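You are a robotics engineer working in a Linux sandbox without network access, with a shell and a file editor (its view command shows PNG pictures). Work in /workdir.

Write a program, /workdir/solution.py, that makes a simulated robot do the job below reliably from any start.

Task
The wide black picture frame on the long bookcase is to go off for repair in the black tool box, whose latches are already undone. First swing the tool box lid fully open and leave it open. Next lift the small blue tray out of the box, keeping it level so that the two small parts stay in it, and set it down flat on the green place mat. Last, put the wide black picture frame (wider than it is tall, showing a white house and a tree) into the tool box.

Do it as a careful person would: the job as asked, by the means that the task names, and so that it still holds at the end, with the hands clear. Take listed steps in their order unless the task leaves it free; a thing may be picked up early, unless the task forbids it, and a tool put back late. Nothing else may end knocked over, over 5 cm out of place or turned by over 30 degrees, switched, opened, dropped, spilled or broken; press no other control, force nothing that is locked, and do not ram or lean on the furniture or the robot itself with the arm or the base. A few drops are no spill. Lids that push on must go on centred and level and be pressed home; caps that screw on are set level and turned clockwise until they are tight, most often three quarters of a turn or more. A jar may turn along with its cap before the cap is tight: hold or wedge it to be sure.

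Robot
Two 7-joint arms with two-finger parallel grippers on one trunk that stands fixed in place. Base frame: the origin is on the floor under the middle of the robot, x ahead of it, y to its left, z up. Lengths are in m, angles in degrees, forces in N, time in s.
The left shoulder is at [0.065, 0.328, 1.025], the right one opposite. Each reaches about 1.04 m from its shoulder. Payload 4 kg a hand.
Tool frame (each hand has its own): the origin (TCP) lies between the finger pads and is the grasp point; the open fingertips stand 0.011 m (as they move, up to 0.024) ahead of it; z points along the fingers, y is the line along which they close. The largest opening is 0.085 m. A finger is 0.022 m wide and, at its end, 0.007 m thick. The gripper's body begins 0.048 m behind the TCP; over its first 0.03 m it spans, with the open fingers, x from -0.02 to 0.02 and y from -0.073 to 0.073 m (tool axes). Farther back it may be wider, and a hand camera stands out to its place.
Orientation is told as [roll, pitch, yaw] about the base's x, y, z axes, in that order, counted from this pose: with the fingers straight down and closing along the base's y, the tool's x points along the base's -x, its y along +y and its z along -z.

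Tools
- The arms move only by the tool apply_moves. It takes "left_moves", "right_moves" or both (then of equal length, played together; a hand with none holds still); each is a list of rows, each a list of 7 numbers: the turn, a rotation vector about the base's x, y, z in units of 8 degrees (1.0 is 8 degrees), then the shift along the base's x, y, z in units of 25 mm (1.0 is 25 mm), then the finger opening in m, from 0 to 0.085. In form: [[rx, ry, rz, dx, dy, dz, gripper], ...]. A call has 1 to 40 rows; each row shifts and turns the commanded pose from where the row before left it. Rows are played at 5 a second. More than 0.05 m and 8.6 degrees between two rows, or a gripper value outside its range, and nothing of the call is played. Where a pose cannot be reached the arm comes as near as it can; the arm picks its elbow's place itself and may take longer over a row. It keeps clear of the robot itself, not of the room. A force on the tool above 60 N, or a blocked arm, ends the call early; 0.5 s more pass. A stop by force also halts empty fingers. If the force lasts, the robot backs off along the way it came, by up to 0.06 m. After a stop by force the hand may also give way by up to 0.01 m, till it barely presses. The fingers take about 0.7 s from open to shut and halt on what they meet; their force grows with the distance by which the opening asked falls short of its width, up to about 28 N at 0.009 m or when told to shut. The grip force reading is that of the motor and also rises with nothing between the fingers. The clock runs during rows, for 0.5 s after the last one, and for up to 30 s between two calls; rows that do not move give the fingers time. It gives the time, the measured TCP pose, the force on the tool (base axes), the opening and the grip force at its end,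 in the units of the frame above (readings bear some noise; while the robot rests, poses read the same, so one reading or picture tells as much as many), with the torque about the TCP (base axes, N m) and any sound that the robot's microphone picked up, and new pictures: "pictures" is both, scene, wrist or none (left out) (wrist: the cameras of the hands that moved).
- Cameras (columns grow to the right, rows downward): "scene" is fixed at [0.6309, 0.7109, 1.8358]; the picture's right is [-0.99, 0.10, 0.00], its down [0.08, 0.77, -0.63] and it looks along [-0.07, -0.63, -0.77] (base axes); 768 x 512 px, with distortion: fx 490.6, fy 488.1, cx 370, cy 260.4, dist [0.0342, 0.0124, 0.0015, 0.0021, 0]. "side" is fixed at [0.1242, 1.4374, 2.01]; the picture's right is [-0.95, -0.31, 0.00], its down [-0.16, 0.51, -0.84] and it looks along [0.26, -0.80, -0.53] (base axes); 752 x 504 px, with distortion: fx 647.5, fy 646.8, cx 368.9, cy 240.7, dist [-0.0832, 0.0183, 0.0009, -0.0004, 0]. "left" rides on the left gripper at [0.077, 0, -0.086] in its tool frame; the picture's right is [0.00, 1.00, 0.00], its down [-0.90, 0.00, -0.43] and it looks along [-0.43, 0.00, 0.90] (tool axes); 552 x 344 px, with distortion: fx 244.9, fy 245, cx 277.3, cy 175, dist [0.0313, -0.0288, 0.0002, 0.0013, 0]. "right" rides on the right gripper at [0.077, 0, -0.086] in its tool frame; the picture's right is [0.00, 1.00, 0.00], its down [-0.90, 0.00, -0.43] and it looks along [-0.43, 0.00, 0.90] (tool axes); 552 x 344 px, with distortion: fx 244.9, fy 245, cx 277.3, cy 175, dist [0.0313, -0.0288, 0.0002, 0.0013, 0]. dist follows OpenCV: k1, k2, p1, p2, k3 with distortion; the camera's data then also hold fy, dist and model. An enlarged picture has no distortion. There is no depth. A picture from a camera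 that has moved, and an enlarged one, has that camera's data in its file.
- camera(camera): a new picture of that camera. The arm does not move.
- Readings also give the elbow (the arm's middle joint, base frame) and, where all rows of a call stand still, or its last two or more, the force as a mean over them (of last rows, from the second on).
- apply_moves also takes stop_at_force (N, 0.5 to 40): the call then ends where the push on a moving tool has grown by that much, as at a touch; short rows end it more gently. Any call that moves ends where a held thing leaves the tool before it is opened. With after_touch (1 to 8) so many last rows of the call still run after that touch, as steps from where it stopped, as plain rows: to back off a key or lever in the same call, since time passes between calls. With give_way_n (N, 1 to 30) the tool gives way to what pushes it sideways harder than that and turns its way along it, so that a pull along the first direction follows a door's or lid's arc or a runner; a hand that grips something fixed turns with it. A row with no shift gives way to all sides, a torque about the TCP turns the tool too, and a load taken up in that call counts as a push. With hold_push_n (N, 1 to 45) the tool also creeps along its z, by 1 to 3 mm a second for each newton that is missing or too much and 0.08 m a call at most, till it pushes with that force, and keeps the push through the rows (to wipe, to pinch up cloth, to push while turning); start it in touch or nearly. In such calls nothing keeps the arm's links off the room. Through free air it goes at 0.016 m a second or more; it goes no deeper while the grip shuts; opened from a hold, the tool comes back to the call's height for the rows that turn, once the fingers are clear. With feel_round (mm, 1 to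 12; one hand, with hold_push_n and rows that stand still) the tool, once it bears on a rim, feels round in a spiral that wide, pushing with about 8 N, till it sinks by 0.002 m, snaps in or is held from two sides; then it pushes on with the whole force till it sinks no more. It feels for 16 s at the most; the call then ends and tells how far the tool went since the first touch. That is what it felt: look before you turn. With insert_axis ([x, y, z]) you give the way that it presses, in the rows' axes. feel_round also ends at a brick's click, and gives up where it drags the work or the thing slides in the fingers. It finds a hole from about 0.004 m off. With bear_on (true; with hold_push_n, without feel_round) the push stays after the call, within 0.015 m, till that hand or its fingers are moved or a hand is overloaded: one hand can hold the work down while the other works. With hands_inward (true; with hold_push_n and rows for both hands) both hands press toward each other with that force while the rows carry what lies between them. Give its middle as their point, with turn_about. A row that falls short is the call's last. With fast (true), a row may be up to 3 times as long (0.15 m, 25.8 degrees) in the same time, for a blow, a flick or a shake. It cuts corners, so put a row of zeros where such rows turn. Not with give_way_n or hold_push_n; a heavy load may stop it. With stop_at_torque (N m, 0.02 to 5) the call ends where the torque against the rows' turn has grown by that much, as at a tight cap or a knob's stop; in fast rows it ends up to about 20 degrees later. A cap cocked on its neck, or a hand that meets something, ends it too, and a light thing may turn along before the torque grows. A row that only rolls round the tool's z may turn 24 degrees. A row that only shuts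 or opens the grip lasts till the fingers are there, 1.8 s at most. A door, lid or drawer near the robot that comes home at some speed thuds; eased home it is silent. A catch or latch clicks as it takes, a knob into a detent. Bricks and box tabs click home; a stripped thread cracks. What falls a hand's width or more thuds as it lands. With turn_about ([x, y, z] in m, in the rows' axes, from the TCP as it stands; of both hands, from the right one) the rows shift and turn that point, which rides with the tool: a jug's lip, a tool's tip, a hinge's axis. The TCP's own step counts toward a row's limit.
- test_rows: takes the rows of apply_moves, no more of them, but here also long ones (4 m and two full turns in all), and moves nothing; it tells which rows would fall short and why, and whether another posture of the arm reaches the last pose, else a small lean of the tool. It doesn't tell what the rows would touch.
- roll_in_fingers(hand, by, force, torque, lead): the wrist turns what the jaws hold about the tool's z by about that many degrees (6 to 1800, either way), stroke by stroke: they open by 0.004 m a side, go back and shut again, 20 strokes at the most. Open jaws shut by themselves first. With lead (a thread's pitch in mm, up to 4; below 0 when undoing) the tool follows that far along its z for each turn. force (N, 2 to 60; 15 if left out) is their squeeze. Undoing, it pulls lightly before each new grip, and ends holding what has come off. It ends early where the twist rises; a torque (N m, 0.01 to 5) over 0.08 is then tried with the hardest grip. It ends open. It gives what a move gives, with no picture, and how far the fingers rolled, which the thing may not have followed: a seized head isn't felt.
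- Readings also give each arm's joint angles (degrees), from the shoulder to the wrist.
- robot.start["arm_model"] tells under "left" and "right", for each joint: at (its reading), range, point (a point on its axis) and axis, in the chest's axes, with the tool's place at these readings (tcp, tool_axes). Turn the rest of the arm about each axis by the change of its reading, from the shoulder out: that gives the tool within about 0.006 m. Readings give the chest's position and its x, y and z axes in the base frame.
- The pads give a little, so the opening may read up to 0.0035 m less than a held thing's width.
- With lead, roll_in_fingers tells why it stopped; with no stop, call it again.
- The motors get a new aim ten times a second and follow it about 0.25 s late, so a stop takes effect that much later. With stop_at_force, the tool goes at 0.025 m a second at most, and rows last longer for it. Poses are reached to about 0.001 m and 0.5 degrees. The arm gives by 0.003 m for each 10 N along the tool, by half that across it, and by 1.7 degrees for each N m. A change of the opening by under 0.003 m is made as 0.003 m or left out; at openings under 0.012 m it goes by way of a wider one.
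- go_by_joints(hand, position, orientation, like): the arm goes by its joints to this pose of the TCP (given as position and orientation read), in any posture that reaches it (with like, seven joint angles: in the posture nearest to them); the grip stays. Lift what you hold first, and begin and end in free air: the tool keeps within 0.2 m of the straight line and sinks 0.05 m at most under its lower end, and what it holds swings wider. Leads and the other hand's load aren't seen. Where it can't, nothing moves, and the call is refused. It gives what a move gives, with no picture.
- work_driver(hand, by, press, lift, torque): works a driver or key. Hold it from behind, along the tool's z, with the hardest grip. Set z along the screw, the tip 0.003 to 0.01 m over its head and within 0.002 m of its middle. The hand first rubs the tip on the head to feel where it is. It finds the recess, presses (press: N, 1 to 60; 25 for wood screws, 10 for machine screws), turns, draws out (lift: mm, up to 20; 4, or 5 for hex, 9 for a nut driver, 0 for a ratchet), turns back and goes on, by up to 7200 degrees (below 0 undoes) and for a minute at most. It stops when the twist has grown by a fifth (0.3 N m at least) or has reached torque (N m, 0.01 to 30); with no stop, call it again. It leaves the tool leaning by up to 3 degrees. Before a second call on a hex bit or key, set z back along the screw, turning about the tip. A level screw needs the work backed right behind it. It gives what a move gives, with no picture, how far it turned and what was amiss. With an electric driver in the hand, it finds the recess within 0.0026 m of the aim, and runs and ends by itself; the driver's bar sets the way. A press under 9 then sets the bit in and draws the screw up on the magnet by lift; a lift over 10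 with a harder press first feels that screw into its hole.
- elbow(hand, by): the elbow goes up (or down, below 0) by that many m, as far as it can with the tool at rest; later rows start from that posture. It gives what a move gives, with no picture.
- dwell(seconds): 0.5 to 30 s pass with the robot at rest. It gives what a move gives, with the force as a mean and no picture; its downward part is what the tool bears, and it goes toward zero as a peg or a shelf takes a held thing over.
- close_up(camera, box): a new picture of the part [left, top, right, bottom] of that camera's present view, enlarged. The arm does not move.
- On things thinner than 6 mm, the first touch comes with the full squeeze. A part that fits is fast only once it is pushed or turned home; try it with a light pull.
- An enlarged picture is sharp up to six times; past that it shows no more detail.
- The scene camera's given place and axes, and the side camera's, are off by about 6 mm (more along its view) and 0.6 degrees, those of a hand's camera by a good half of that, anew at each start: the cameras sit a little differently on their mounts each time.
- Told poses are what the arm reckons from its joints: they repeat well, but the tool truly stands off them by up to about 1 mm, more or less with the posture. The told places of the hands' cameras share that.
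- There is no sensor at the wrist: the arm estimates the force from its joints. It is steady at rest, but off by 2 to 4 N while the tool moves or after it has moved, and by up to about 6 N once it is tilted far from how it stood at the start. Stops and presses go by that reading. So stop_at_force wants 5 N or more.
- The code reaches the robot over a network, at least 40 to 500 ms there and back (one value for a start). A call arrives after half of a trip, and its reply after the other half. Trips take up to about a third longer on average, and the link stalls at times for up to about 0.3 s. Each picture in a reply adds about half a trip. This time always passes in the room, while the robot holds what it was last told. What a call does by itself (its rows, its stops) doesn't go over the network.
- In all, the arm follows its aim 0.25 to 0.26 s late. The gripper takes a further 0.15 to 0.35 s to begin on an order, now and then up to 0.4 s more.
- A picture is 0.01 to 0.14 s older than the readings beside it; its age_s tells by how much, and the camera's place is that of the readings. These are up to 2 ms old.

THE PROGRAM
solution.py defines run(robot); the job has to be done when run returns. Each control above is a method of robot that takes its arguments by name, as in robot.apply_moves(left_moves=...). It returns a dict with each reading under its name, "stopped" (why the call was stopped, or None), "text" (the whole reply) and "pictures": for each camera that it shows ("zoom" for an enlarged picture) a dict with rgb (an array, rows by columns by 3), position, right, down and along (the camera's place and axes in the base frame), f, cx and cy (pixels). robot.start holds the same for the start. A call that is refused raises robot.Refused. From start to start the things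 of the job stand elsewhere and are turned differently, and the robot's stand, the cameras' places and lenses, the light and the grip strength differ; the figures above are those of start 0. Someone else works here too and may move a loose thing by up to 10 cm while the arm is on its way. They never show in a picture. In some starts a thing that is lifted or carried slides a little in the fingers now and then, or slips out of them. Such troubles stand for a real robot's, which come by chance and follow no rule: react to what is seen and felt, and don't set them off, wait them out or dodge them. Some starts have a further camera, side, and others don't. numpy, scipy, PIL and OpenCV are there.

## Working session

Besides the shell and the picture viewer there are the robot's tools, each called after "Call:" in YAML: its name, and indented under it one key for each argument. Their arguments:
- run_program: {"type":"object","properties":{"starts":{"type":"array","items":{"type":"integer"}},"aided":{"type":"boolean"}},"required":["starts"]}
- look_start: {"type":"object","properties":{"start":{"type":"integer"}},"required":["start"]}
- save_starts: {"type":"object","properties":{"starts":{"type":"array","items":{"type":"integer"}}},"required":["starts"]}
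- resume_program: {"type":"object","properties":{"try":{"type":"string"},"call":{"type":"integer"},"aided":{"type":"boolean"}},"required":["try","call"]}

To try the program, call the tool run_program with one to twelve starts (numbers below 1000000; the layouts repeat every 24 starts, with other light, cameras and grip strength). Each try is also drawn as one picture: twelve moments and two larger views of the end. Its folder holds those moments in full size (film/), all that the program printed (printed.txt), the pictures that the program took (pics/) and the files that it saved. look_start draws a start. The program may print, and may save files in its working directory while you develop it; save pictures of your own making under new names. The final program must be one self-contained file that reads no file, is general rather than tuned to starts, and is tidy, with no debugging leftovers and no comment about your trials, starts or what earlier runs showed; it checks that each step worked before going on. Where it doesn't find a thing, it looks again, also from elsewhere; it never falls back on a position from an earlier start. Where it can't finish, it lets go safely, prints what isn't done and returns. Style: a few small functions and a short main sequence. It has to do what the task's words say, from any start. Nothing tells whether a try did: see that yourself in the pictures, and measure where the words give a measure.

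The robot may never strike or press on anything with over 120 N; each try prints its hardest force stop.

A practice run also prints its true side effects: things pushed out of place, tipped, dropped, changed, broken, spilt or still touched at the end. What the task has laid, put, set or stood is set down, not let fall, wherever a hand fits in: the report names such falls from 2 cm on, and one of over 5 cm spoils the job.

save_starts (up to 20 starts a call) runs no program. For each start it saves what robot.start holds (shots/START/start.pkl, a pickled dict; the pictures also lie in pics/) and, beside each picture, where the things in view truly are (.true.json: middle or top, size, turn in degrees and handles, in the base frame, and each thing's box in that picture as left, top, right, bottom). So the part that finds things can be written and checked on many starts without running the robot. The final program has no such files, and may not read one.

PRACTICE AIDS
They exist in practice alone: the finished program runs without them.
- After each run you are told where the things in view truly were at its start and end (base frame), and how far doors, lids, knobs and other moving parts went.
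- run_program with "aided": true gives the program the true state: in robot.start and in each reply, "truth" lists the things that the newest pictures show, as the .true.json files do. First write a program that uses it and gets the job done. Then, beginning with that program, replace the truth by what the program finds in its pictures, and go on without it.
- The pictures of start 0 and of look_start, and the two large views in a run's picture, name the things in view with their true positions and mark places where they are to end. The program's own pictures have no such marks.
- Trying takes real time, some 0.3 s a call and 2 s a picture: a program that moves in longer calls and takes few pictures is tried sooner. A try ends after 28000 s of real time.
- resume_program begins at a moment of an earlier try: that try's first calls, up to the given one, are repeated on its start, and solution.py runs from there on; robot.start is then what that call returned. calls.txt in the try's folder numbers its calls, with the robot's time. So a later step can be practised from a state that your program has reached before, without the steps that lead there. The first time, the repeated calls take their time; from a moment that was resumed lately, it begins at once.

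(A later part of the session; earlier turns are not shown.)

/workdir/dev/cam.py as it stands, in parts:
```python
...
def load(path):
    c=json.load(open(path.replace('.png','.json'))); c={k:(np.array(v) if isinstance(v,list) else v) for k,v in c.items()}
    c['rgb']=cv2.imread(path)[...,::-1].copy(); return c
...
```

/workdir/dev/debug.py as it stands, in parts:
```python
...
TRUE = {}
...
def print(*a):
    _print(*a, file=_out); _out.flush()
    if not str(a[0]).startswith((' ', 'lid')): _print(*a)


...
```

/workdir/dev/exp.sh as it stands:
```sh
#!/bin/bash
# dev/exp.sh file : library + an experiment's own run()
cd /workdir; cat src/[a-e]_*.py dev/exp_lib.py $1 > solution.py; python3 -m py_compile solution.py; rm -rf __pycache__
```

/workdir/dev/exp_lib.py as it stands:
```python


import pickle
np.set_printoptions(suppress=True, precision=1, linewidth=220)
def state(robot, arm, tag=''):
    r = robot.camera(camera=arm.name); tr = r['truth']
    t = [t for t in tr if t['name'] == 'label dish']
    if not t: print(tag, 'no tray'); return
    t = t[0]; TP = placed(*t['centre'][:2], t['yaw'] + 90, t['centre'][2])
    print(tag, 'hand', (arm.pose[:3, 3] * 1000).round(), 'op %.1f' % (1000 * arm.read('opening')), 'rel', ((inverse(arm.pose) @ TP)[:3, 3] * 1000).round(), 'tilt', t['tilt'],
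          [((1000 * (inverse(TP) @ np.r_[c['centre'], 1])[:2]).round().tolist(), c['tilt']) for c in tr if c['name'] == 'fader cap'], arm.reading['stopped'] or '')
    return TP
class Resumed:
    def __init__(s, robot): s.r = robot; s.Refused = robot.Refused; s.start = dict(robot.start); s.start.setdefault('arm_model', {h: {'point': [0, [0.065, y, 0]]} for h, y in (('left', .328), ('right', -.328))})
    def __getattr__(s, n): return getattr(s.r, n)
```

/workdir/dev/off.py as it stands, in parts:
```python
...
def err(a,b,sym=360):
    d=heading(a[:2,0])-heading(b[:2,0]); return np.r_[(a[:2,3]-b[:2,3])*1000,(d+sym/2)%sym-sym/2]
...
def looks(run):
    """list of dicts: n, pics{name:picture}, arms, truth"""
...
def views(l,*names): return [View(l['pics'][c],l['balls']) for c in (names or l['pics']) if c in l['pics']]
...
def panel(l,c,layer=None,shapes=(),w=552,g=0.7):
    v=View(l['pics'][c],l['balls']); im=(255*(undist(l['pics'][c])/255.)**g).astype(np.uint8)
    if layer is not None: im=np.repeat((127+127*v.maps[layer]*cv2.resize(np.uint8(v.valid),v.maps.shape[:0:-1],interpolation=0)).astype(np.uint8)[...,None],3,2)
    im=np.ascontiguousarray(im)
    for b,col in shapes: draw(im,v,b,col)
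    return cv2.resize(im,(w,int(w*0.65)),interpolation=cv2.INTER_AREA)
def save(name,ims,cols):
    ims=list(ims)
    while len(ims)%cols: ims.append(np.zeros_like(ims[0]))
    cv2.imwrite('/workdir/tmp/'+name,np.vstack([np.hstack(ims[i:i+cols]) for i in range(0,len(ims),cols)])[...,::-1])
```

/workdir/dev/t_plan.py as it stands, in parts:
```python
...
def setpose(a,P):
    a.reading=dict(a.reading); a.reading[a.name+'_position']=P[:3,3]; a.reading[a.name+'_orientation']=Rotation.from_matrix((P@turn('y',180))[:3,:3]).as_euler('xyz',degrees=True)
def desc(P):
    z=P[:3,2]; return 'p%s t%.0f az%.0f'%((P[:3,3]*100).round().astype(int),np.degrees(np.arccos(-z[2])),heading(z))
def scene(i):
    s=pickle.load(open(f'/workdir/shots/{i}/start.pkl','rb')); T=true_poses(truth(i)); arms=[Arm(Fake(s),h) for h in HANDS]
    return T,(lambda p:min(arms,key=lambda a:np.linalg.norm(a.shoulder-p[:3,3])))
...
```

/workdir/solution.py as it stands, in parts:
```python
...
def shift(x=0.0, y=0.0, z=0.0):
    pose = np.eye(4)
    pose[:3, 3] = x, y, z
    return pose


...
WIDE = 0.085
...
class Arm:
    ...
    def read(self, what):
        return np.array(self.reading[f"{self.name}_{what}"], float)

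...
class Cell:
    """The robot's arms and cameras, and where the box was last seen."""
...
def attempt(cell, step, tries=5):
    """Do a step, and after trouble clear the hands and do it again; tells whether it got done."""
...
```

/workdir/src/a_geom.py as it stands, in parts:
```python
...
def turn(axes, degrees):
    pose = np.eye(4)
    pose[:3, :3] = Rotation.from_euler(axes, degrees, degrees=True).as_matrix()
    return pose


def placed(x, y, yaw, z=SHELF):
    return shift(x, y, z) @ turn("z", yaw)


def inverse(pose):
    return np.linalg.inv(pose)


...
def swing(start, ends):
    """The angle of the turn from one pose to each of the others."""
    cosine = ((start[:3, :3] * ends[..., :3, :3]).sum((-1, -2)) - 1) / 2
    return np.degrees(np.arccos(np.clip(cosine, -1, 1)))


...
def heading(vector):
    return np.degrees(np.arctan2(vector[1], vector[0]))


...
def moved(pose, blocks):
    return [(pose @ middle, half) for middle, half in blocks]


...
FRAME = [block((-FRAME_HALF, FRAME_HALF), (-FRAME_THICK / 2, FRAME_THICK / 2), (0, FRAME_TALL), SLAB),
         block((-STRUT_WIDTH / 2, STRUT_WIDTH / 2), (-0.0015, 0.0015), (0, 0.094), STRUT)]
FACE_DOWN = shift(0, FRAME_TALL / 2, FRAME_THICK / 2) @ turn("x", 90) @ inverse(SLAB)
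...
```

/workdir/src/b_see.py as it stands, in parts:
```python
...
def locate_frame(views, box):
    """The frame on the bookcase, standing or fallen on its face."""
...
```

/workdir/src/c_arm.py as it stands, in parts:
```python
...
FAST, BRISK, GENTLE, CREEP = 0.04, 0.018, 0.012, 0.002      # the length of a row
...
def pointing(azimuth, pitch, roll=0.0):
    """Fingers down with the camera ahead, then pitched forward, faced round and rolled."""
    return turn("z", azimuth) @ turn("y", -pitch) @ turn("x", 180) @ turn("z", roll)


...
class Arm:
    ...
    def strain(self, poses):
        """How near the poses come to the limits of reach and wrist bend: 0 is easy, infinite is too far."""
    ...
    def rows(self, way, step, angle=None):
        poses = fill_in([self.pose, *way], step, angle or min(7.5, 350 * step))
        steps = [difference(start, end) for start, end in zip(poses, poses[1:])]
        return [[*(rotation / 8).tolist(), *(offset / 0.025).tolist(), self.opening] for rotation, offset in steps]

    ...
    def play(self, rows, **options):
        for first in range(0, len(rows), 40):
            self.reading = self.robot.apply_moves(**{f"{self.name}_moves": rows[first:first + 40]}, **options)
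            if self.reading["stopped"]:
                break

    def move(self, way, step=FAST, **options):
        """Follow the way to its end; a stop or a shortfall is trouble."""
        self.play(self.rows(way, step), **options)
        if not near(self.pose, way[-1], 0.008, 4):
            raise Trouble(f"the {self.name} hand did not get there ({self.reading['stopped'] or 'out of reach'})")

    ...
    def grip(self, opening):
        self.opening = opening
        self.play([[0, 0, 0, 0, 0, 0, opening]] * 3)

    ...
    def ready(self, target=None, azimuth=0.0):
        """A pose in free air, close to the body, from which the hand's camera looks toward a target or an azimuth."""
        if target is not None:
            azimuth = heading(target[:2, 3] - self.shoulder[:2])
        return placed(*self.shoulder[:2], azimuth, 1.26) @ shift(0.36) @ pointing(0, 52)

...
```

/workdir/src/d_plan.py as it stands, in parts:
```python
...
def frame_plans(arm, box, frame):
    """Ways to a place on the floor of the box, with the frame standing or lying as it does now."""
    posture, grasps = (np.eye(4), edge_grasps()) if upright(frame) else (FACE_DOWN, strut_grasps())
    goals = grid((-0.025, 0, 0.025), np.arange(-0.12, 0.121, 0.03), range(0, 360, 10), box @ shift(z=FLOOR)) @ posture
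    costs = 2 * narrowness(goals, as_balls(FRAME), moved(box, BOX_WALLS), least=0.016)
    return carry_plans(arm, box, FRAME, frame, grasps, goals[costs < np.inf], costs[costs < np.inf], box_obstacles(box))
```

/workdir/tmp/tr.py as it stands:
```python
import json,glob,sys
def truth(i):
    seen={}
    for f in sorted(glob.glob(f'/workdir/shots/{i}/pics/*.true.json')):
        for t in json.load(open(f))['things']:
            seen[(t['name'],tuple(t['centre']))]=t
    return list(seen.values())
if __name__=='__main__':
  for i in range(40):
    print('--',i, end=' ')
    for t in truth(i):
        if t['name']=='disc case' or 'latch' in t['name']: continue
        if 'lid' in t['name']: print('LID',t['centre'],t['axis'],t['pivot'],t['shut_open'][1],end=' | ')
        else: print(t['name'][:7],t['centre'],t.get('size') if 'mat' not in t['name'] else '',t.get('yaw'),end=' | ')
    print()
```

```bash
cd /workdir && sed -n 84,113p runs/013_start9/log.txt | cut -c1-220; sed -n 55,80p runs/012_start9/log.txt | cut -c1-220
```

```text
  #96 r t188 n3 p[ 412.7 -373.3 1259.7] o[  0  52 173] F[-0.6  4.   0.7] op55.1 q[ -4 -28   2 108   2  48  -1]   
  #98 r t193 n14 p[ 700.5 -438.6 1114.9] o[ 23  28 -76] F[0.4 2.5 0.1] op55.1 q[137 -56 110  34  21  94 101]   
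  #99 look [('tool box ', [0.799, 0.057, 1.153], 100.0), ('label dis', [0.629, 0.387, 0.943], 0), ('picture f', [0.71, -0.403, 1.002], 0)]
 * frame at [ 714. -397.  930.] yaw 92.5 ERR [4.2 6.3 0.  0.5] match 0.84 8.6s
  #104 r t204 n1 p[ 695.1 -427.9 1116.3] o[ 23  28 -76] F[ 1.5  1.9 -1. ] op55.1 q[136 -54 110  39  20  91  99]   
  #105 r t206 n6 p[ 710.8 -397.1 1065.7] o[ 23  28 -76] F[-1.7  0.7  1.5] op55.1 q[136 -56 111  48  20  81  98]   
  #106 look [('tool box ', [0.799, 0.057, 1.153], 100.0), ('label dis', [0.629, 0.387, 0.943], 0), ('picture f', [0.71, -0.403, 1.002], 0)]
 * confirm frame [ 0.  -0.5] 0.24999999999999986 [0.9]
  #107 r t209 n10 p[ 692.4 -397.5 1069.3] o[ 23  28 -76] F[0.9 2.3 0.4] op55.1 q[132 -54 110  54  20  79  97]   
  #108 r t211 n3 p[ 691.5 -397.5 1070.9] o[ 22  28 -76] F[-0.7  2.   3.5] op13.3 q[132 -54 110  53  19  80  97] {'pictures': 'wrist'}  
      held [('picture f', [12.0, -6.0, -66.0], 7)]
  #109 r t213 n2 p[ 692.3 -398.3 1088.5] o[ 23  28 -76] F[-0.6  2.2 -0.7] op13.9 q[133 -54 109  50  20  82  96] {'pictures': 'wrist'}  
      held [('picture f', [12.0, -3.0, -87.0], 0)]
  #110 r t215 n12 p[ 672.7 -395.  1172.2] o[ 23  28 -76] F[ 0.6  1.6 -0.3] op0.0 q[136 -49 109  39  18  94  96] {'pictures': 'wrist'} stopped in row 8 (right hand): the held thing left the tool; the comma 
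      held [('picture f', [57.0, 30.0, -165.0], 27)]
  #111 r t217 n3 p[ 672.6 -394.8 1172.3] o[ 23  28 -76] F[ 0.3  1.5 -0.1] op55.1 q[136 -49 109  39  18  94  95]   
stow_frame: the right hand did not get there (stopped in row 8 (right hand): the held thing left the tool; the commanded pose is now the measured one)
  #112 r t219 n6 p[ 657.4 -422.8 1216.2] o[ 23  28 -76] F[ 0.7  1.4 -1. ] op55.1 q[140 -49 109  24  20 106  98]   
  #113 r t223 n14 p[ 410.7 -384.9 1259.4] o[  0  52 172] F[-1.1  2.7  1.4] op55.1 q[  1 -29   4 108   8  48  -7]   
  #114 r t224 n1 p[ 410.6 -385.3 1259.5] o[  0  52 172] F[-1.4  2.4  1.3] op85.3 q[  1 -29   4 108   8  48  -7]   
  #115 r t226 n0 p[ 415.1 -331.5 1260.4] o[  0  52 180] F[-1.8  1.9  0.8] op85.3 q[  0 -28   0 108   0  48   0]   
  #116 look [('tool box ', [0.799, 0.057, 1.153], 100.0), ('label dis', [0.629, 0.387, 0.943], 0), ('picture f', [0.765, -0.36, 0.946], 102)]
 * frame at [ 709. -370.  930.] yaw 94.2 ERR [-56.2 -10.   29.    2.2] match 0.55 10.7s
  #120 r t238 n1 p[ 414.1 -353.1 1259.6] o[  0  52 177] F[-0.4  3.5  0. ] op85.3 q[ -2 -28   1 108   1  48   0]   
  #121 r t240 n3 p[ 413.9 -353.3 1259.9] o[  1  52 177] F[-0.6  4.1  0.2] op55.1 q[ -2 -28   1 108   1  48   0]   
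  #123 r t245 n13 p[ 691.  -400.4 1115.1] o[ 22  28 -75] F[-0.2  1.3 -0.6] op55.1 q[136 -53 110  42  19  90  98]   
  #124 look [('tool box ', [0.799, 0.057, 1.153], 100.0), ('label dis', [0.629, 0.387, 0.943], 0), ('picture f', [0.765, -0.36, 0.946], 102)]
 * frame at [ 758. -385.  930.] yaw 118.0 ERR [ -6.9 -25.4  29.   26. ] match 0.84 10.1s
  #129 r t261 n10 p[ 726.7 -353.6 1111.3] o[ 17 -44 -74] F[1.1 2.1 0.8] op55.1 q[171 -39 135  67  73  80  74]   
  #130 look [('tool box ', [0.799, 0.057, 1.153], 100.0), ('label dis', [0.629, 0.387, 0.943], 0), ('picture f', [0.765, -0.36, 0.946], 102)]
 * tray at [656.  72. 934.] yaw 1.3 ERR [5.7 0.8 0.  1.2] match 0.79 3.3s
  #69 l t137 n3 p[ 385.2  186.8 1260.4] o[  0  52 157] F[ 1.1 -2.2  1.2] op32.0 q[ 14 -28  -4 108  -8  48   7]   
  #71 l t141 n9 p[ 645.4  139.9 1069.7] o[   0   10 -179] F[ 0.1 -0.6  1. ] op32.0 q[ 15  38 -12  50  11  84 -25]   
  #72 look [('tool box ', [0.816, 0.071, 1.153], 100.0), ('label dis', [0.65, 0.071, 0.944], 0), ('picture f', [0.738, -0.389, 1.002], 0)]
 * tray at [653.  74. 934.] yaw 0.3 ERR [3.2 3.4 0.  0.2] match 0.86 3.8s
  #77 l t148 n1 p[ 644.5  140.1 1067.9] o[   0   10 -180] F[ 0.9 -0.7 -0.2] op32.0 q[ 14  37 -12  52  11  82 -24]   
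  #78 l t151 n9 p[652.  137.7 965. ] o[   0   10 -180] F[ 2.5 -2.1 -1.3] op32.0 q[ 14  40 -11  65  12  66 -26]   
  #79 look [('tool box ', [0.816, 0.071, 1.153], 100.0), ('label dis', [0.65, 0.071, 0.944], 0), ('picture f', [0.738, -0.389, 1.002], 0)]
 * confirm tray [-1.  0.] 0.5000000000000001 [0.8]
  #80 l t153 n3 p[652.1 137.7 964.9] o[   0   10 -180] F[ 2.2 -0.8 -0.5] op4.1 q[ 14  40 -11  65  12  66 -26] {'pictures': 'wrist'}  
      held [('label dis', [-2.0, -63.0, -21.0], 0)]
  #81 l t156 n13 p[ 636.6  144.6 1091.2] o[   0   10 -180] F[ 1.9 -0.8  0. ] op0.0 q[ 15  36 -11  50  10  86 -23] {'pictures': 'wrist'} stopped in row 12 (left hand): the held thing left the tool; the comma 
      held [('label dis', [8.0, -8.0, -147.0], 0)]
  #82 l t158 n3 p[ 636.6  144.5 1091.2] o[   0   10 -180] F[ 2.1 -1.2 -1.4] op32.0 q[ 15  36 -11  50  10  86 -23]   
move_tray: the left hand did not get there (stopped in row 12 (left hand): the held thing left the tool; the commanded pose is now the measured one)
  #83 l t160 n6 p[ 626.7  144.5 1145.3] o[   0   10 -180] F[2.  0.7 0.5] op32.0 q[ 16  36 -11  40  10  96 -22]   
  #84 l t162 n7 p[ 397.9  218.9 1260.1] o[  0  52 162] F[ 2.1 -1.2  2.9] op32.0 q[ 11 -28  -3 108  -6  48   6]   
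  #85 l t164 n1 p[ 398.  218. 1260.] o[  0  52 162] F[ 1.6 -0.5  1.2] op85.3 q[ 11 -28  -3 108  -6  48   6]   
  #86 l t165 n0 p[ 415.1  327.9 1260.1] o[   0   52 -180] F[ 2.5 -3.7  1.7] op85.3 q[  0 -28   0 108   0  48   0]   
  #87 look [('tool box ', [0.816, 0.071, 1.153], 100.0), ('label dis', [0.645, 0.137, 0.944], 0), ('picture f', [0.738, -0.389, 1.002], 0)]
 * mat at [629. 393. 930.] yaw 1.0 ERR [-1.3  2.5  0.   1. ] match 0.83 1.8s
  #91 l t170 n4 p[ 385.5  186.7 1260.5] o[ -1  52 156] F[ 2.  -1.   2.3] op85.3 q[ 14 -28  -4 108  -7  48   7]   
  #92 look [('tool box ', [0.816, 0.071, 1.153], 100.0), ('label dis', [0.645, 0.137, 0.944], 0), ('picture f', [0.738, -0.389, 1.002], 0)]
 * tray at [652. 139. 934.] yaw 5.7 ERR [6.8 1.7 0.  1.8] match 0.81 3.2s
  #96 l t176 n3 p[ 385.6  186.8 1260.4] o[  0  52 156] F[ 1.2 -0.8  1.3] op32.3 q[ 14 -28  -4 108  -8  48   8]   
  #98 l t180 n9 p[ 648.8   78.5 1068.7] o[   0   10 -174] F[ 1.2  0.2 -0.3] op32.3 q[ 19  43 -18  41  18  89 -37]   
```

```bash
cd /workdir && cat > dev/res.sh <<'E'
#!/bin/bash
# dev/res.sh file : dev build whose _run(robot) comes from the file; resumed_cell(robot) gives a Cell with the true box
cd /workdir; cat src/[a-e]_*.py dev/debug.py dev/res_lib.py $1 > solution.py; python3 -m py_compile solution.py; rm -rf __pycache__
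E
chmod +x dev/res.sh
cat > dev/res_lib.py <<'E'


def resumed_cell(robot):
    robot.start = dict(robot.start)
    robot.start.setdefault('arm_model', {h: {'point': [0, [0.065, y, 0]]} for h, y in (('left', .328), ('right', -.328))})
    names = []
    for c in ('scene', 'right', 'left', 'side'):
        try: robot.camera(camera=c); names.append(c)
        except robot.Refused: pass
    robot.start['pictures'] = dict.fromkeys(names)
    cell = Cell(robot); cell.box = TRUE['box'] @ shift(0.002, 0.002)
    for a in cell.arms: a.opening = min(WIDE, max(float(a.read('opening')), 0))
    return cell
E
cat > tmp/r1.py <<'E'
def _run(robot):
    cell = resumed_cell(robot)
    print(attempt(cell, stow_frame, 3)); attempt(cell, Cell.rest)
E
dev/res.sh tmp/r1.py
```

```text
(no output)
```

Call:
resume_program:
  try: "runs/013_start9"
  call: 111
  aided: true

```text
start 9: the program ran to its end; ended at 288 s after 53 calls; force stops 0; side effects: frame was dropped, not set down; picture frame was let fall 5 cm into its place; picture: runs/018_start9/film.png
truly, at the start (base frame, m): tool box lid middle [0.627, 0.06, 1.095], turned to -0.0 degrees (shut 0.0, open 100.0); cork place mat middle [0.63, 0.39, 0.931], turned -90.0 degrees; picture frame middle [0.738, -0.389, 1.002], turned 94.0 degrees; tool box left latch middle [0.497, 0.172, 1.02], turned to 90.0 degrees (shut 0.0, open 90.0); tool box right latch middle [0.497, -0.052, 1.02], turned to 90.0 degrees (shut 0.0, open 90.0); disc case middle [0.578, 0.341, 0.812], turned -90.0 degrees; disc case middle [0.577, 0.377, 0.812], turned -90.0 degrees; disc case middle [0.579, 0.305, 0.812], turned -90.0 degrees; disc case middle [0.582, 0.317, 0.812], turned -90.0 degrees; disc case middle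 [0.583, 0.353, 0.812], turned -90.0 degrees; disc case middle [0.581, 0.293, 0.812], turned -90.0 degrees; disc case middle [0.586, 0.329, 0.812], turned -90.0 degrees; disc case middle [0.585, 0.365, 0.812], turned -90.0 degrees; disc case middle [0.579, 0.269, 0.812], turned -90.0 degrees; disc case middle [0.58, 0.401, 0.812], turned -90.0 degrees; disc case middle [0.585, 0.389, 0.812], turned -90.0 degrees
truly, at the end (base frame, m): tool box lid middle [0.799, 0.057, 1.153], turned to 100.0 degrees (shut 0.0, open 100.0); label dish middle [0.629, 0.387, 0.943], turned 1.0 degrees; cork place mat middle [0.63, 0.39, 0.931], turned -90.0 degrees; picture frame middle [0.765, -0.36, 0.946], turned 92.0 degrees; gig box top [0.633, 0.059, 0.934], turned -91.0 degrees; tool box left latch middle [0.501, 0.172, 1.02], turned to 90.0 degrees (shut 0.0, open 90.0); fader cap middle [0.609, 0.387, 0.943], turned 1.0 degrees; tool box right latch middle [0.499, -0.052, 1.02], turned to 90.0 degrees (shut 0.0, open 90.0); fader cap middle [0.649, 0.388, 0.943], turned 2.0 degrees; picture frame middle [0.625, 0.599, 0.99], turned -104.0 degrees
truly, parts that move: tool box lid turns from 0 (shut) to 100 (open) degrees: -0 at the start, -0 to 100 on the way, 100 at the end; tool box left latch turns from 0 (shut) to 90 (open) degrees: 90 at the start, 90 to 90 on the way, 90 at the end; tool box right latch turns from 0 (shut) to 90 (open) degrees: 90 at the start, 90 to 90 on the way, 90 at the end
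stow_frame: no way to the frame was found
stow_frame: no way to the frame was found
stow_frame: no way to the frame was found
False
```

```bash
cd /workdir && cut -c1-200 runs/018_start9/log.txt | head -30; cat > tmp/j6.py <<'E'
import sys; sys.path.insert(0,'/workdir/dev')
from off import *
L=looks('runs/018_start9'); l=L[2]; T=l['T']; print(T['frame_t'])
f,m=locate_frame(views(l),T['box']); print(err(f,T['frame']),m, (inverse(T['box'])@f@inverse(FACE_DOWN))[:2,3])
ims=[panel(l,c,None,[(moved(f,FRAME),(255,0,0))],w=760) for c in l['pics'] if c!='left']
save('j6.png',ims,2)
E
python3 tmp/j6.py
```

```text
  #1 look [('tool box ', [0.799, 0.057, 1.153], 100.0), ('label dis', [0.629, 0.387, 0.943], 0), ('picture f', [0.765, -0.36, 0.946], 102)]
 * cell box at [635.  61. 930.] yaw -0.6 ERR [2. 2. 0. 0.]
  #5 r t220 n6 p[ 657.3 -423.5 1216.6] o[ 23  28 -76] F[-1.7  2.6  1.3] op55.1 q[140 -49 109  24  20 106  98]   
  #6 r t224 n14 p[ 410.5 -385.2 1259.3] o[  0  52 172] F[ 0.3  3.9 -0.1] op55.1 q[  1 -28   4 108   8  48  -8]   
  #7 r t225 n1 p[ 410.6 -385.2 1259.7] o[  0  52 172] F[0.  3.3 0.4] op85.3 q[  1 -28   4 108   8  48  -8]   
  #8 r t226 n0 p[ 415.4 -331.2 1259.8] o[  0  52 180] F[-1.   1.1  0.1] op85.3 q[  0 -28   0 108   0  48   0]   
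  #9 look [('tool box ', [0.799, 0.057, 1.153], 100.0), ('label dis', [0.629, 0.387, 0.943], 0), ('picture f', [0.765, -0.36, 0.946], 102)]
 * lid 100.0 100.0
 * frame at [ 708. -368.  961.] yaw 92.9 ERR [ 1.1 -6.4  0.   0.9] match 0.49 12.1s
  #17 r t243 n1 p[ 413.1 -352.1 1259.7] o[  0  52 178] F[-1.   3.   1.3] op85.3 q[ -1 -28   2 108   1  48   0]   
  #18 test right hand would fall short: row 7, 8 (row 7: joint 6, 7 at its end (1 is at the shoulder); short by 0.051 m and 0.0 degrees; another posture of the a
  #19 test right hand would fall short: row 7, 8 (row 7: joint 6, 7 at its end (1 is at the shoulder); short by 0.08 m and 0.0 degrees; another posture of the ar
  #20 test right hand would fall short: row 7, 8 (row 7: joint 6, 7 at its end (1 is at the shoulder); short by 0.075 m and 0.0 degrees; another posture of the a
  #21 test right hand would fall short: row 7, 8 (row 7: joint 6, 7 at its end (1 is at the shoulder); short by 0.108 m and 1.0 degrees; another posture of the a
stow_frame: no way to the frame was found
  #22 r t246 n1 p[ 413.2 -351.8 1259.8] o[  1  52 178] F[-0.8  3.1  1.1] op85.3 q[ -1 -28   1 108   1  48   0]   
  #23 r t247 n0 p[ 415.  -331.2 1259.9] o[   0   52 -180] F[-0.1  1.6 -0.7] op85.3 q[  0 -28   0 108   0  48   0]   
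  #24 look [('tool box ', [0.799, 0.057, 1.153], 100.0), ('label dis', [0.629, 0.387, 0.943], 0), ('picture f', [0.765, -0.36, 0.946], 102)]
 * lid 100.0 100.0
 * frame at [ 708. -367.  961.] yaw 92.2 ERR [ 1.  -5.   0.   0.2] match 0.49 13.3s
  #32 r t265 n1 p[ 413.6 -352.2 1260. ] o[  0  52 177] F[0.2 3.3 1. ] op85.3 q[ -1 -28   2 108   1  48   0]   
  #33 test right hand would fall short: row 7, 8 (row 7: joint 6, 7 at its end (1 is at the shoulder); short by 0.051 m and 0.0 degrees; another posture of the a
  #34 test right hand would fall short: row 7, 8 (row 7: joint 6, 7 at its end (1 is at the shoulder); short by 0.08 m and 0.0 degrees; another posture of the ar
  #35 test right hand would fall short: row 7, 8 (row 7: joint 6, 7 at its end (1 is at the shoulder); short by 0.075 m and 0.0 degrees; another posture of the a
  #36 test right hand would fall short: row 7, 8 (row 7: joint 6, 7 at its end (1 is at the shoulder); short by 0.108 m and 1.0 degrees; another posture of the a
stow_frame: no way to the frame was found
  #37 r t267 n1 p[ 413.7 -351.8 1260. ] o[  0  52 177] F[0.1 3.4 1.1] op85.3 q[ -1 -28   2 108   1  48   0]   
  #38 r t268 n0 p[ 414.8 -331.4 1260. ] o[  0  52 180] F[0.4 2.5 1.4] op85.3 q[  0 -28   0 108   0  48   0]   
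  #39 look [('tool box ', [0.799, 0.057, 1.153], 100.0), ('label dis', [0.629, 0.387, 0.943], 0), ('picture f', [0.765, -0.36, 0.946], 102)]
 * lid 100.0 100.0
{'name': 'picture frame', 'centre': [0.765, -0.36, 0.946], 'size': [0.172, 0.063, 0.144], 'yaw': 92.0, 'tilt': 102, 'foot_top_z': [0.901, 0.992]}
[ 1.1 -6.3  0.9] 0.4929182177639714 [ 0.1 -0.4]
```

View /workdir/tmp/j6.png

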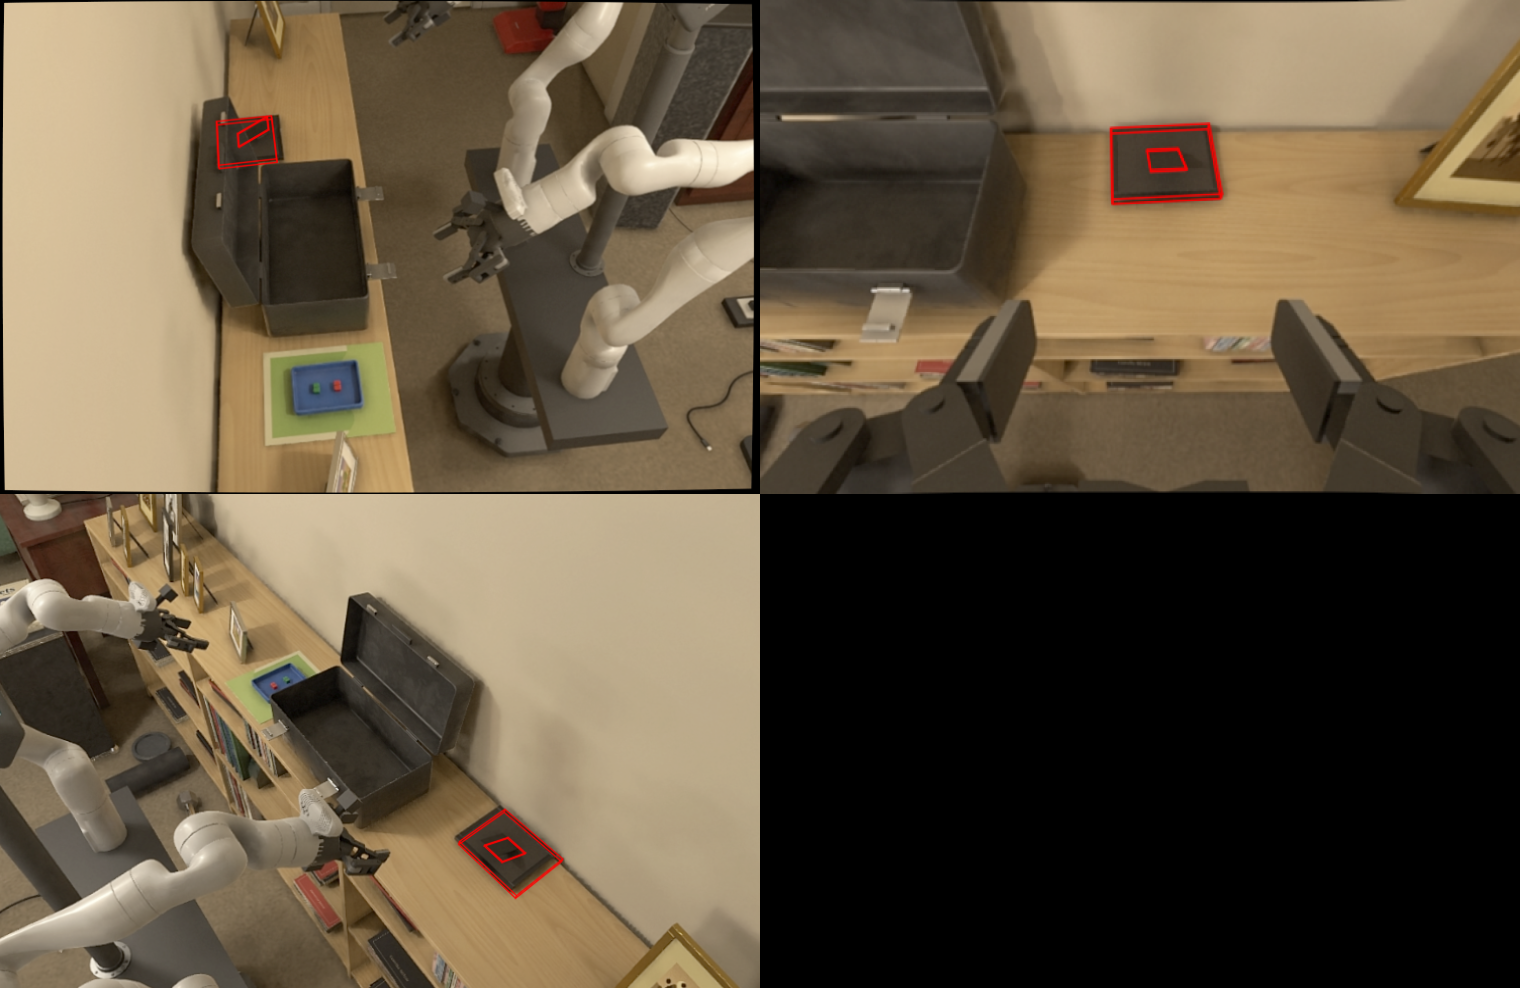

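```bash
cd /workdir && cat > tmp/j7.py <<'E'
import sys; sys.path.insert(0,'/workdir/tmp'); sys.path.insert(0,'/workdir/dev')
from t_plan import *
for i in map(int,sys.argv[1:]):
    T,nearest=scene(i); box=T['box']; print('start',i,'box',box[:2,3])
    for x in (-0.04,0.03,0.11):
        out=[]
        for yaw in range(0,360,30):
            f=box@placed(x,-0.38,yaw,0)@FACE_DOWN; a=nearest(f); setpose(a,a.ready(f))
            ps=list(itertools.islice(frame_plans(a,box,f),12))
            out.append('%d:%d%s'%(yaw,len(ps),'(t%.0f r%.0f)'%(np.degrees(np.arccos(-ps[0].way[-1][2,2])),swing(ps[0].way[2],ps[0].way[-1])) if ps else ''))
        print(' ',x,*out,flush=True)
E
(python3 tmp/j7.py 9 8 > tmp/j7a.txt &); python3 tmp/j7.py 0 20; sleep 10; cat tmp/j7a.txt
```

```text
start 0 box [0.7 0. ]
  -0.04 0:12(t30 r90) 30:3(t15 r60) 60:3(t15 r30) 90:3(t15 r0) 120:3(t15 r30) 150:5(t15 r60) 180:12(t30 r90) 210:10(t30 r60) 240:10(t30 r30) 270:10(t30 r0) 300:10(t30 r30) 330:11(t30 r60)
  0.03 0:0 30:3(t15 r60) 60:3(t15 r30) 90:3(t15 r0) 120:3(t15 r30) 150:3(t15 r60) 180:8(t30 r90) 210:10(t30 r60) 240:10(t30 r30) 270:10(t30 r0) 300:10(t30 r30) 330:10(t30 r60)
  0.11 0:12(t35 r83) 30:1(t10 r59) 60:3(t15 r30) 90:3(t15 r0) 120:2(t15 r30) 150:2(t15 r59) 180:10(t35 r83) 210:8(t35 r60) 240:10(t35 r30) 270:10(t35 r0) 300:10(t35 r30) 330:6(t35 r60)
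start 20 box [ 0.5 -0.5]
  -0.04 0:12(t5 r90) 30:12(t5 r60) 60:12(t5 r30) 90:12(t5 r0) 120:12(t5 r30) 150:12(t5 r60) 180:12(t25 r90) 210:12(t25 r60) 240:12(t25 r30) 270:12(t25 r0) 300:12(t25 r30) 330:12(t25 r60)
  0.03 0:12(t5 r90) 30:12(t5 r60) 60:12(t5 r30) 90:12(t5 r0) 120:12(t5 r30) 150:12(t5 r60) 180:12(t25 r90) 210:12(t25 r60) 240:12(t25 r30) 270:12(t25 r0) 300:12(t25 r30) 330:12(t25 r60)
  0.11 0:12(t5 r90) 30:12(t5 r60) 60:12(t5 r30) 90:12(t5 r0) 120:12(t5 r30) 150:12(t5 r60) 180:12(t25 r90) 210:12(t25 r60) 240:12(t25 r30) 270:12(t30 r0) 300:12(t25 r30) 330:12(t25 r60)
start 9 box [0.6 0.1]
  -0.04 0:12(t30 r90) 30:12(t15 r60) 60:5(t15 r30) 90:5(t15 r0) 120:6(t15 r30) 150:12(t15 r60) 180:12(t30 r90) 210:12(t30 r60) 240:12(t30 r30) 270:12(t30 r0) 300:12(t30 r30) 330:12(t30 r60)
  0.03 0:12(t30 r90) 30:5(t10 r60) 60:5(t15 r30) 90:5(t15 r0) 120:5(t15 r30) 150:5(t15 r60) 180:12(t30 r90) 210:12(t30 r60) 240:12(t30 r30) 270:12(t30 r0) 300:12(t30 r30) 330:12(t30 r60)
  0.11 0:0 30:5(t15 r60) 60:5(t15 r30) 90:5(t15 r0) 120:5(t15 r30) 150:9(t15 r60) 180:12(t30 r87) 210:12(t30 r60) 240:12(t30 r30) 270:11(t35 r0) 300:12(t30 r30) 330:12(t30 r60)
start 8 box [0.7 0.1]
  -0.04 0:1(t35 r90) 30:0 60:0 90:0 120:0 150:0 180:1(t35 r90) 210:1(t35 r60) 240:1(t35 r30) 270:1(t35 r0) 300:1(t35 r30) 330:1(t35 r60)
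  0.03 0:0 30:0 60:0 90:0 120:0 150:0 180:0 210:1(t35 r60) 240:1(t35 r30) 270:1(t35 r0) 300:1(t35 r30) 330:1(t35 r60)
  0.11 0:1(t35 r79) 30:0 60:0 90:0 120:0 150:0 180:1(t35 r79) 210:1(t35 r56) 240:1(t35 r30) 270:1(t35 r0) 300:1(t35 r30) 330:1(t35 r56)
```

```bash
cd /workdir && python3 - <<'E'
import sys; sys.path.insert(0,'/workdir/tmp'); sys.path.insert(0,'/workdir/dev')
from t_plan import *
L=pickle.load(open('runs/018_start9/log.pkl','rb'))
for n in (18,19,20,21): print(L[n][2]['text'])
print(L[0][2].keys())
l=looks('runs/018_start9')[2]; T=l['T']; box=T['box']; a=l['arms'][1]; setpose(a,a.ready(T['frame']))
for p in frame_plans(a,box,T['frame']): print([desc(w) for w in p.way], a.strain(np.array(p.way)).round(2), p.way[2][:3,0].round(1))
s=pickle.load(open('shots/9/start.pkl','rb')); print(s['arm_model']['right']['range'])
E
```

```text
right hand would fall short: row 7, 8 (row 7: joint 6, 7 at its end (1 is at the shoulder); short by 0.051 m and 0.0 degrees; another posture of the arm reaches the last pose)
right hand would fall short: row 7, 8 (row 7: joint 6, 7 at its end (1 is at the shoulder); short by 0.08 m and 0.0 degrees; another posture of the arm reaches the last pose)
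right hand would fall short: row 7, 8 (row 7: joint 6, 7 at its end (1 is at the shoulder); short by 0.075 m and 0.0 degrees; another posture of the arm reaches the last pose)
right hand would fall short: row 7, 8 (row 7: joint 6, 7 at its end (1 is at the shoulder); short by 0.108 m and 1.0 degrees; another posture of the arm reaches the last pose)
dict_keys(['stopped', 'text', 'time', 'left_position', 'left_orientation', 'left_contact_force', 'left_mean force', 'left_wrist_torque', 'left_opening', 'left_gripper_force', 'left_joint angles', 'left_elbow', 'right_position', 'right_orientation', 'right_contact_force', 'right_mean force', 'right_wrist_torque', 'right_opening', 'right_gripper_force', 'right_joint angles', 'right_elbow', "right joints allow a turn about the tool's z of", 'chest position', 'chest axes', 'truth', 'pictures', 'arm_model'])
['p[ 72 -36 105] t15 az2', 'p[ 74 -36  97] t15 az2', 'p[ 74 -36  97] t15 az2', 'p[ 61 -36  98] t15 az2', 'p[ 60 -36 112] t15 az2', 'p[ 60   0 112] t15 az-1', 'p[60  0 97] t15 az-1'] [0.1 0.  0.  0.  0.  0.4 0. ] [-1.  -0.  -0.3]
['p[ 72 -36 105] t15 az2', 'p[ 74 -36  97] t15 az2', 'p[ 74 -36  97] t15 az2', 'p[ 61 -36  98] t15 az2', 'p[ 60 -36 112] t15 az2', 'p[ 60   3 112] t15 az-1', 'p[60  3 97] t15 az-1'] [0.1 0.  0.  0.  0.  0.6 0. ] [-1.  -0.  -0.3]
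['p[ 72 -36 106] t10 az2', 'p[ 74 -36  97] t10 az2', 'p[ 74 -36  97] t10 az2', 'p[ 61 -36  98] t10 az2', 'p[ 60 -36 112] t10 az2', 'p[ 60   0 112] t10 az-1', 'p[60  0 97] t10 az-1'] [0.5 0.2 0.2 0.  0.  0.7 0. ] [-1.  -0.  -0.2]
['p[ 72 -36 105] t15 az2', 'p[ 74 -36  97] t15 az2', 'p[ 74 -36  97] t15 az2', 'p[ 61 -36  98] t15 az2', 'p[ 60 -36 112] t15 az2', 'p[ 60   6 112] t15 az-1', 'p[60  6 97] t15 az-1'] [0.1 0.  0.  0.  0.  0.9 0. ] [-1.  -0.  -0.3]
[[-175.0, 175.0], [-126.0, 126.0], [-175.0, 175.0], [2.0, 145.0], [-175.0, 175.0], [-117.0, 117.0], [-175.0, 175.0]]
```

```bash
cd /workdir && for r in 012_start1 013_start18 012_start9; do echo $r; grep -n -B4 -A8 "held \[('label" runs/$r/log.txt | head -24 | cut -c1-150; done
```

```text
012_start1
34-  #47 l t93 n9 p[683.3  74.7 964.5] o[   0   15 -179] F[-0.3  2.5  0.8] op32.0 q[ 19  45 -13  57  18  66 -34]   
35-  #48 look [('tool box ', [0.847, 0.012, 1.153], 100.0), ('label dis', [0.682, 0.011, 0.944], 0), ('picture f', [0.661, -0.322, 1.002], 0)]
36- * confirm tray [-0.5 -0.5] 0.7499999999999998 [0.8]
37-  #49 l t95 n3 p[682.7  74.6 965.3] o[   0   15 -180] F[-1.1  2.4  0.5] op4.1 q[ 19  45 -13  57  18  66 -34] {'pictures': 'wrist'}  
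38:      held [('label dis', [-1.0, -63.0, -21.0], 0)]
39-  #50 l t99 n13 p[ 664.4   84.5 1110.5] o[   0   15 -179] F[0.5 3.6 0.7] op4.1 q[ 21  41 -13  38  16  89 -29] {'pictures': 'wrist'}  
40:      held [('label dis', [-1.0, -62.0, -22.0], 0)]
41-  #51 l t104 n24 p[ 616.   359.2 1110.2] o[   0   15 -104] F[-0.3  2.6 -0.3] op4.1 q[  7  32   4  52  12  93 -79] {'pictures': 'wrist'}  
42:      held [('label dis', [61.0, -17.0, -25.0], 2)]
43-  #52 l t110 n10 p[616.7 356.9 996.1] o[   0   15 -104] F[0.3 1.5 0.6] op4.1 q[  8  34   5  71  13  73 -84] {'stop_at_force': 5.0, 'pictures': 'wri
44:      held [('label dis', [61.0, -16.0, -31.0], 5)]
45-  #53 l t114 n20 p[616.5 357.2 973.8] o[   0   15 -104] F[-1.2  0.9 -1. ] op4.1 q[  8  35   5  73  13  70 -84] {'stop_at_force': 5.0, 'pictures': '
46:      held [('label dis', [60.0, -17.0, -28.0], 2)]
47-  #54 l t115 n9 p[616.6 357.2 971.7] o[   0   15 -104] F[-2.1  0.7 -0.2] op4.1 q[  8  35   5  74  13  69 -84] {'stop_at_force': 5.0, 'pictures': 'w
48:      held [('label dis', [61.0, -17.0, -28.0], 1)]
49-  #55 l t117 n3 p[617.  356.3 972. ] o[   0   15 -103] F[-2.3  0.9  0.9] op32.0 q[  8  35   5  74  13  70 -85]   
50-  #56 l t120 n12 p[ 613.2  342.7 1107.2] o[   0   15 -103] F[-1.1  1.1  2.8] op32.0 q[ 10  32   6  54  12  92 -81]   
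51-  #57 l t123 n11 p[ 424.9  337.5 1259.2] o[   0   52 -179] F[-1.5 -1.7 -1.3] op32.0 q[ 24 -28  10 108  21  50 -20]   
52-  #58 l t125 n1 p[ 424.7  337.1 1260.1] o[   0   52 -178] F[-1.7 -1.3 -1.3] op85.2 q[ 24 -28  10 108  21  50 -21]   
53-  #59 l t127 n0 p[ 425.3  328.2 1260.6] o[  0  52 180] F[-2.   1.3 -0.8] op85.2 q[  0 -27   0 107   0  47   0]   
54-  #60 look [('tool box ', [0.847, 0.012, 1.153], 100.0), ('label dis', [0.678, 0.341, 0.943], 0), ('picture f', [0.661, -0.322, 1.002], 0)]
55- * tray at [679. 340. 933.] yaw 76.2 ERR [ 1.1 -1.   0.  -0.8] match 0.78 3.2s
56- * mat at [677. 340. 930.] yaw 1.2 ERR [-2.8  0.5  0.   1.2] match 0.49 1.8s
013_start18
35-  #49 l t90 n9 p[640.5  68.4 964.9] o[  0  15 178] F[ 0.  -0.9  0.7] op31.9 q[ 20  40 -15  68  19  62 -35]   
36-  #50 look [('tool box ', [0.798, 0.004, 1.153], 100.0), ('label dis', [0.633, 0.007, 0.944], 0), ('picture f', [0.673, -0.332, 1.002], 0)]
37- * confirm tray [-0.5  0. ] 0.0 [0.9]
38-  #51 l t93 n3 p[640.5  68.6 965. ] o[  0  15 178] F[ 0.1 -0.7  0.8] op4.1 q[ 20  40 -15  68  19  62 -35] {'pictures': 'wrist'}  
39:      held [('label dis', [-9.0, -63.0, -21.0], 0)]
40-  #52 l t94 n1 p[640.2  70.3 976.4] o[  0  15 178] F[ 0.1 -0.3 -1.3] op4.1 q[ 19  39 -15  67  18  62 -34] {'pictures': 'wrist'}  
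41:      held [('label dis', [-9.0, -63.0, -20.0], 0)]
42-  #53 l t97 n12 p[ 621.8   79.7 1110.8] o[  0  15 178] F[-0.6 -2.  -1. ] op4.1 q[ 20  34 -15  51  16  83 -30] {'pictures': 'wrist'}  
43:      held [('label dis', [-9.0, -63.0, -21.0], 0)]
44-  #54 l t102 n23 p[ 564.7  342.  1110.7] o[  0  15 -90] F[ 1.   0.1 -2.4] op4.1 q[ 11  28   7  60  12  94 -94] {'pictures': 'wrist'}  
45:      held [('label dis', [61.0, -6.0, -26.0], 4)]
46-  #55 l t108 n10 p[564.2 342.2 994.7] o[  0  15 -90] F[ 0.1 -1.1 -0.9] op4.1 q[ 12  30   7  78  12  74 -99] {'stop_at_force': 5.0, 'pictures': 'wri
47:      held [('label dis', [62.0, -6.0, -25.0], 4)]
48-  #56 l t112 n19 p[564.9 341.9 969.2] o[  0  15 -90] F[-0.1 -0.8 -1.3] op4.1 q[  12   31    8   81   12   70 -100] {'stop_at_force': 5.0, 'pictures
49:      held [('label dis', [62.0, -6.0, -23.0], 3)]
50-  #57 l t114 n7 p[565.  341.8 968.6] o[  0  15 -90] F[ 0.5 -0.9 -0.7] op4.1 q[  12   31    8   81   12   70 -100] {'stop_at_force': 5.0, 'pictures'
51:      held [('label dis', [62.0, -6.0, -24.0], 2)]
52-  #58 l t116 n3 p[565.  341.3 969.1] o[  0  15 -90] F[ 0.4 -1.  -0.8] op31.9 q[  12   31    8   81   12   70 -100]   
53-  #59 l t119 n13 p[ 564.3  327.1 1106.3] o[  0  15 -90] F[ 0.4  0.6 -0.3] op31.9 q[ 14  28   8  61  11  93 -96]   
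54-  #60 l t122 n13 p[ 425.9  327.1 1259.4] o[  0  52 180] F[ 1.3 -2.5 -1.8] op31.9 q[ 32 -29  12 108  27  51 -26]   
55-  #61 l t124 n1 p[ 426.   327.2 1259.4] o[  0  52 180] F[ 1.2 -2.6 -1.7] op84.7 q[ 32 -29  12 108  27  51 -26]   
56-  #62 l t126 n0 p[ 425.5  328.2 1259.9] o[  0  52 180] F[ 0.8 -3.3  0.4] op84.7 q[  0 -27   0 108   0  47   0]   
57-  #63 look [('tool box ', [0.798, 0.004, 1.153], 100.0), ('label dis', [0.627, 0.336, 0.943], 0), ('picture f', [0.673, -0.332, 1.002], 0)]
58- * tray at [630. 337. 933.] yaw 90.0 ERR [2.5 0.5 0.  0. ] match 0.77 2.4s
012_start9
61-  #78 l t151 n9 p[652.  137.7 965. ] o[   0   10 -180] F[ 2.5 -2.1 -1.3] op32.0 q[ 14  40 -11  65  12  66 -26]   
62-  #79 look [('tool box ', [0.816, 0.071, 1.153], 100.0), ('label dis', [0.65, 0.071, 0.944], 0), ('picture f', [0.738, -0.389, 1.002], 0)]
63- * confirm tray [-1.  0.] 0.5000000000000001 [0.8]
64-  #80 l t153 n3 p[652.1 137.7 964.9] o[   0   10 -180] F[ 2.2 -0.8 -0.5] op4.1 q[ 14  40 -11  65  12  66 -26] {'pictures': 'wrist'}  
65:      held [('label dis', [-2.0, -63.0, -21.0], 0)]
66-  #81 l t156 n13 p[ 636.6  144.6 1091.2] o[   0   10 -180] F[ 1.9 -0.8  0. ] op0.0 q[ 15  36 -11  50  10  86 -23] {'pictures': 'wrist'} stopped in 
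67:      held [('label dis', [8.0, -8.0, -147.0], 0)]
68-  #82 l t158 n3 p[ 636.6  144.5 1091.2] o[   0   10 -180] F[ 2.1 -1.2 -1.4] op32.0 q[ 15  36 -11  50  10  86 -23]   
69-move_tray: the left hand did not get there (stopped in row 12 (left hand): the held thing left the tool; the commanded pose is now the measured one
70-  #83 l t160 n6 p[ 626.7  144.5 1145.3] o[   0   10 -180] F[2.  0.7 0.5] op32.0 q[ 16  36 -11  40  10  96 -22]   
71-  #84 l t162 n7 p[ 397.9  218.9 1260.1] o[  0  52 162] F[ 2.1 -1.2  2.9] op32.0 q[ 11 -28  -3 108  -6  48   6]   
72-  #85 l t164 n1 p[ 398.  218. 1260.] o[  0  52 162] F[ 1.6 -0.5  1.2] op85.3 q[ 11 -28  -3 108  -6  48   6]   
73-  #86 l t165 n0 p[ 415.1  327.9 1260.1] o[   0   52 -180] F[ 2.5 -3.7  1.7] op85.3 q[  0 -28   0 108   0  48   0]   
74-  #87 look [('tool box ', [0.816, 0.071, 1.153], 100.0), ('label dis', [0.645, 0.137, 0.944], 0), ('picture f', [0.738, -0.389, 1.002], 0)]
75- * mat at [629. 393. 930.] yaw 1.0 ERR [-1.3  2.5  0.   1. ] match 0.83 1.8s
--
84-  #105 l t187 n9 p[652.3  76.6 967.2] o[   0   10 -177] F[ 1.4 -1.9  1.9] op32.3 q[ 18  44 -18  57  19  72 -37]   
85-  #106 look [('tool box ', [0.816, 0.071, 1.153], 100.0), ('label dis', [0.645, 0.137, 0.944], 0), ('picture f', [0.738, -0.389, 1.002], 0)]
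86- * confirm tray [-1.5  0.5] 1.2499999999999998 [0.8]
87-  #107 l t194 n3 p[652.3  77.1 967.2] o[   0   10 -177] F[ 0.6 -2.1  2.3] op16.0 q[ 17  45 -18  57  18  72 -37] {'pictures': 'wrist'}  
88:      held [('label dis', [-6.0, 57.0, -23.0], 0)]
89-  #108 l t196 n3 p[652.2  76.9 965.2] o[   0   10 -177] F[ 1.1 -1.6 -0.1] op32.0 q[ 17  45 -18  57  18  72 -37]   
90-move_tray: the tray was missed
91-  #109 l t199 n13 p[ 642.6   77.3 1106.1] o[   0   10 -177] F[ 2.3  0.5 -1.5] op32.0 q[ 20  43 -17  34  17  96 -32]   
```

```bash
cd /workdir && cat > tmp/e2.py <<'E'
def run(robot):
    robot = Resumed(robot); arm = Arm(robot, 'left'); arm.opening = 0.024
    arm.reading = robot.dwell(seconds=0.5)
    TP = state(robot, arm, 'start'); TP = placed(*TP[:2, 3], (heading(TP[:2, 0]) + 90) % 180 - 90, 0.934)
    held = shift(0.048, 0, 0.032) @ pointing(-90, 15)
    lean = held @ shift(z=-0.004) @ turn('x', 14)
    if (TP @ lean)[0, 2] < 0: lean = held @ shift(z=-0.004) @ turn('x', -14)
    arm.move([shift(-0.02, 0.02, 0.14) @ arm.pose], GENTLE)
    arm.move([shift(z=0.03) @ TP @ lean @ shift(z=-0.11)], GENTLE)
    arm.move([TP @ lean @ shift(z=-0.09), TP @ lean], GENTLE, stop_at_force=12.0); state(robot, arm, 'astride')
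    arm.move([shift(-0.04) @ TP @ held], 0.004); state(robot, arm, 'drawn')
    arm.grip(0.0); state(robot, arm, 'shut')
    p = arm.pose
    def at(y, z, a): return shift(-0.0003 * a, y, z) @ shift(*p[:3, 3]) @ turn('z', a) @ shift(*-p[:3, 3]) @ p
    for y, z, a in ((0.02, 0.05, 20), (0.04, 0.1, 40), (0.06, 0.15, 60), (0.15, 0.15, 75), (0.25, 0.15, 90), (0.33, 0.15, 90), (0.33, 0.04, 90)):
        arm.play(arm.rows([at(y, z, a)], BRISK)); state(robot, arm, 'go')
E
dev/exp.sh tmp/e2.py
```

```text
(no output)
```

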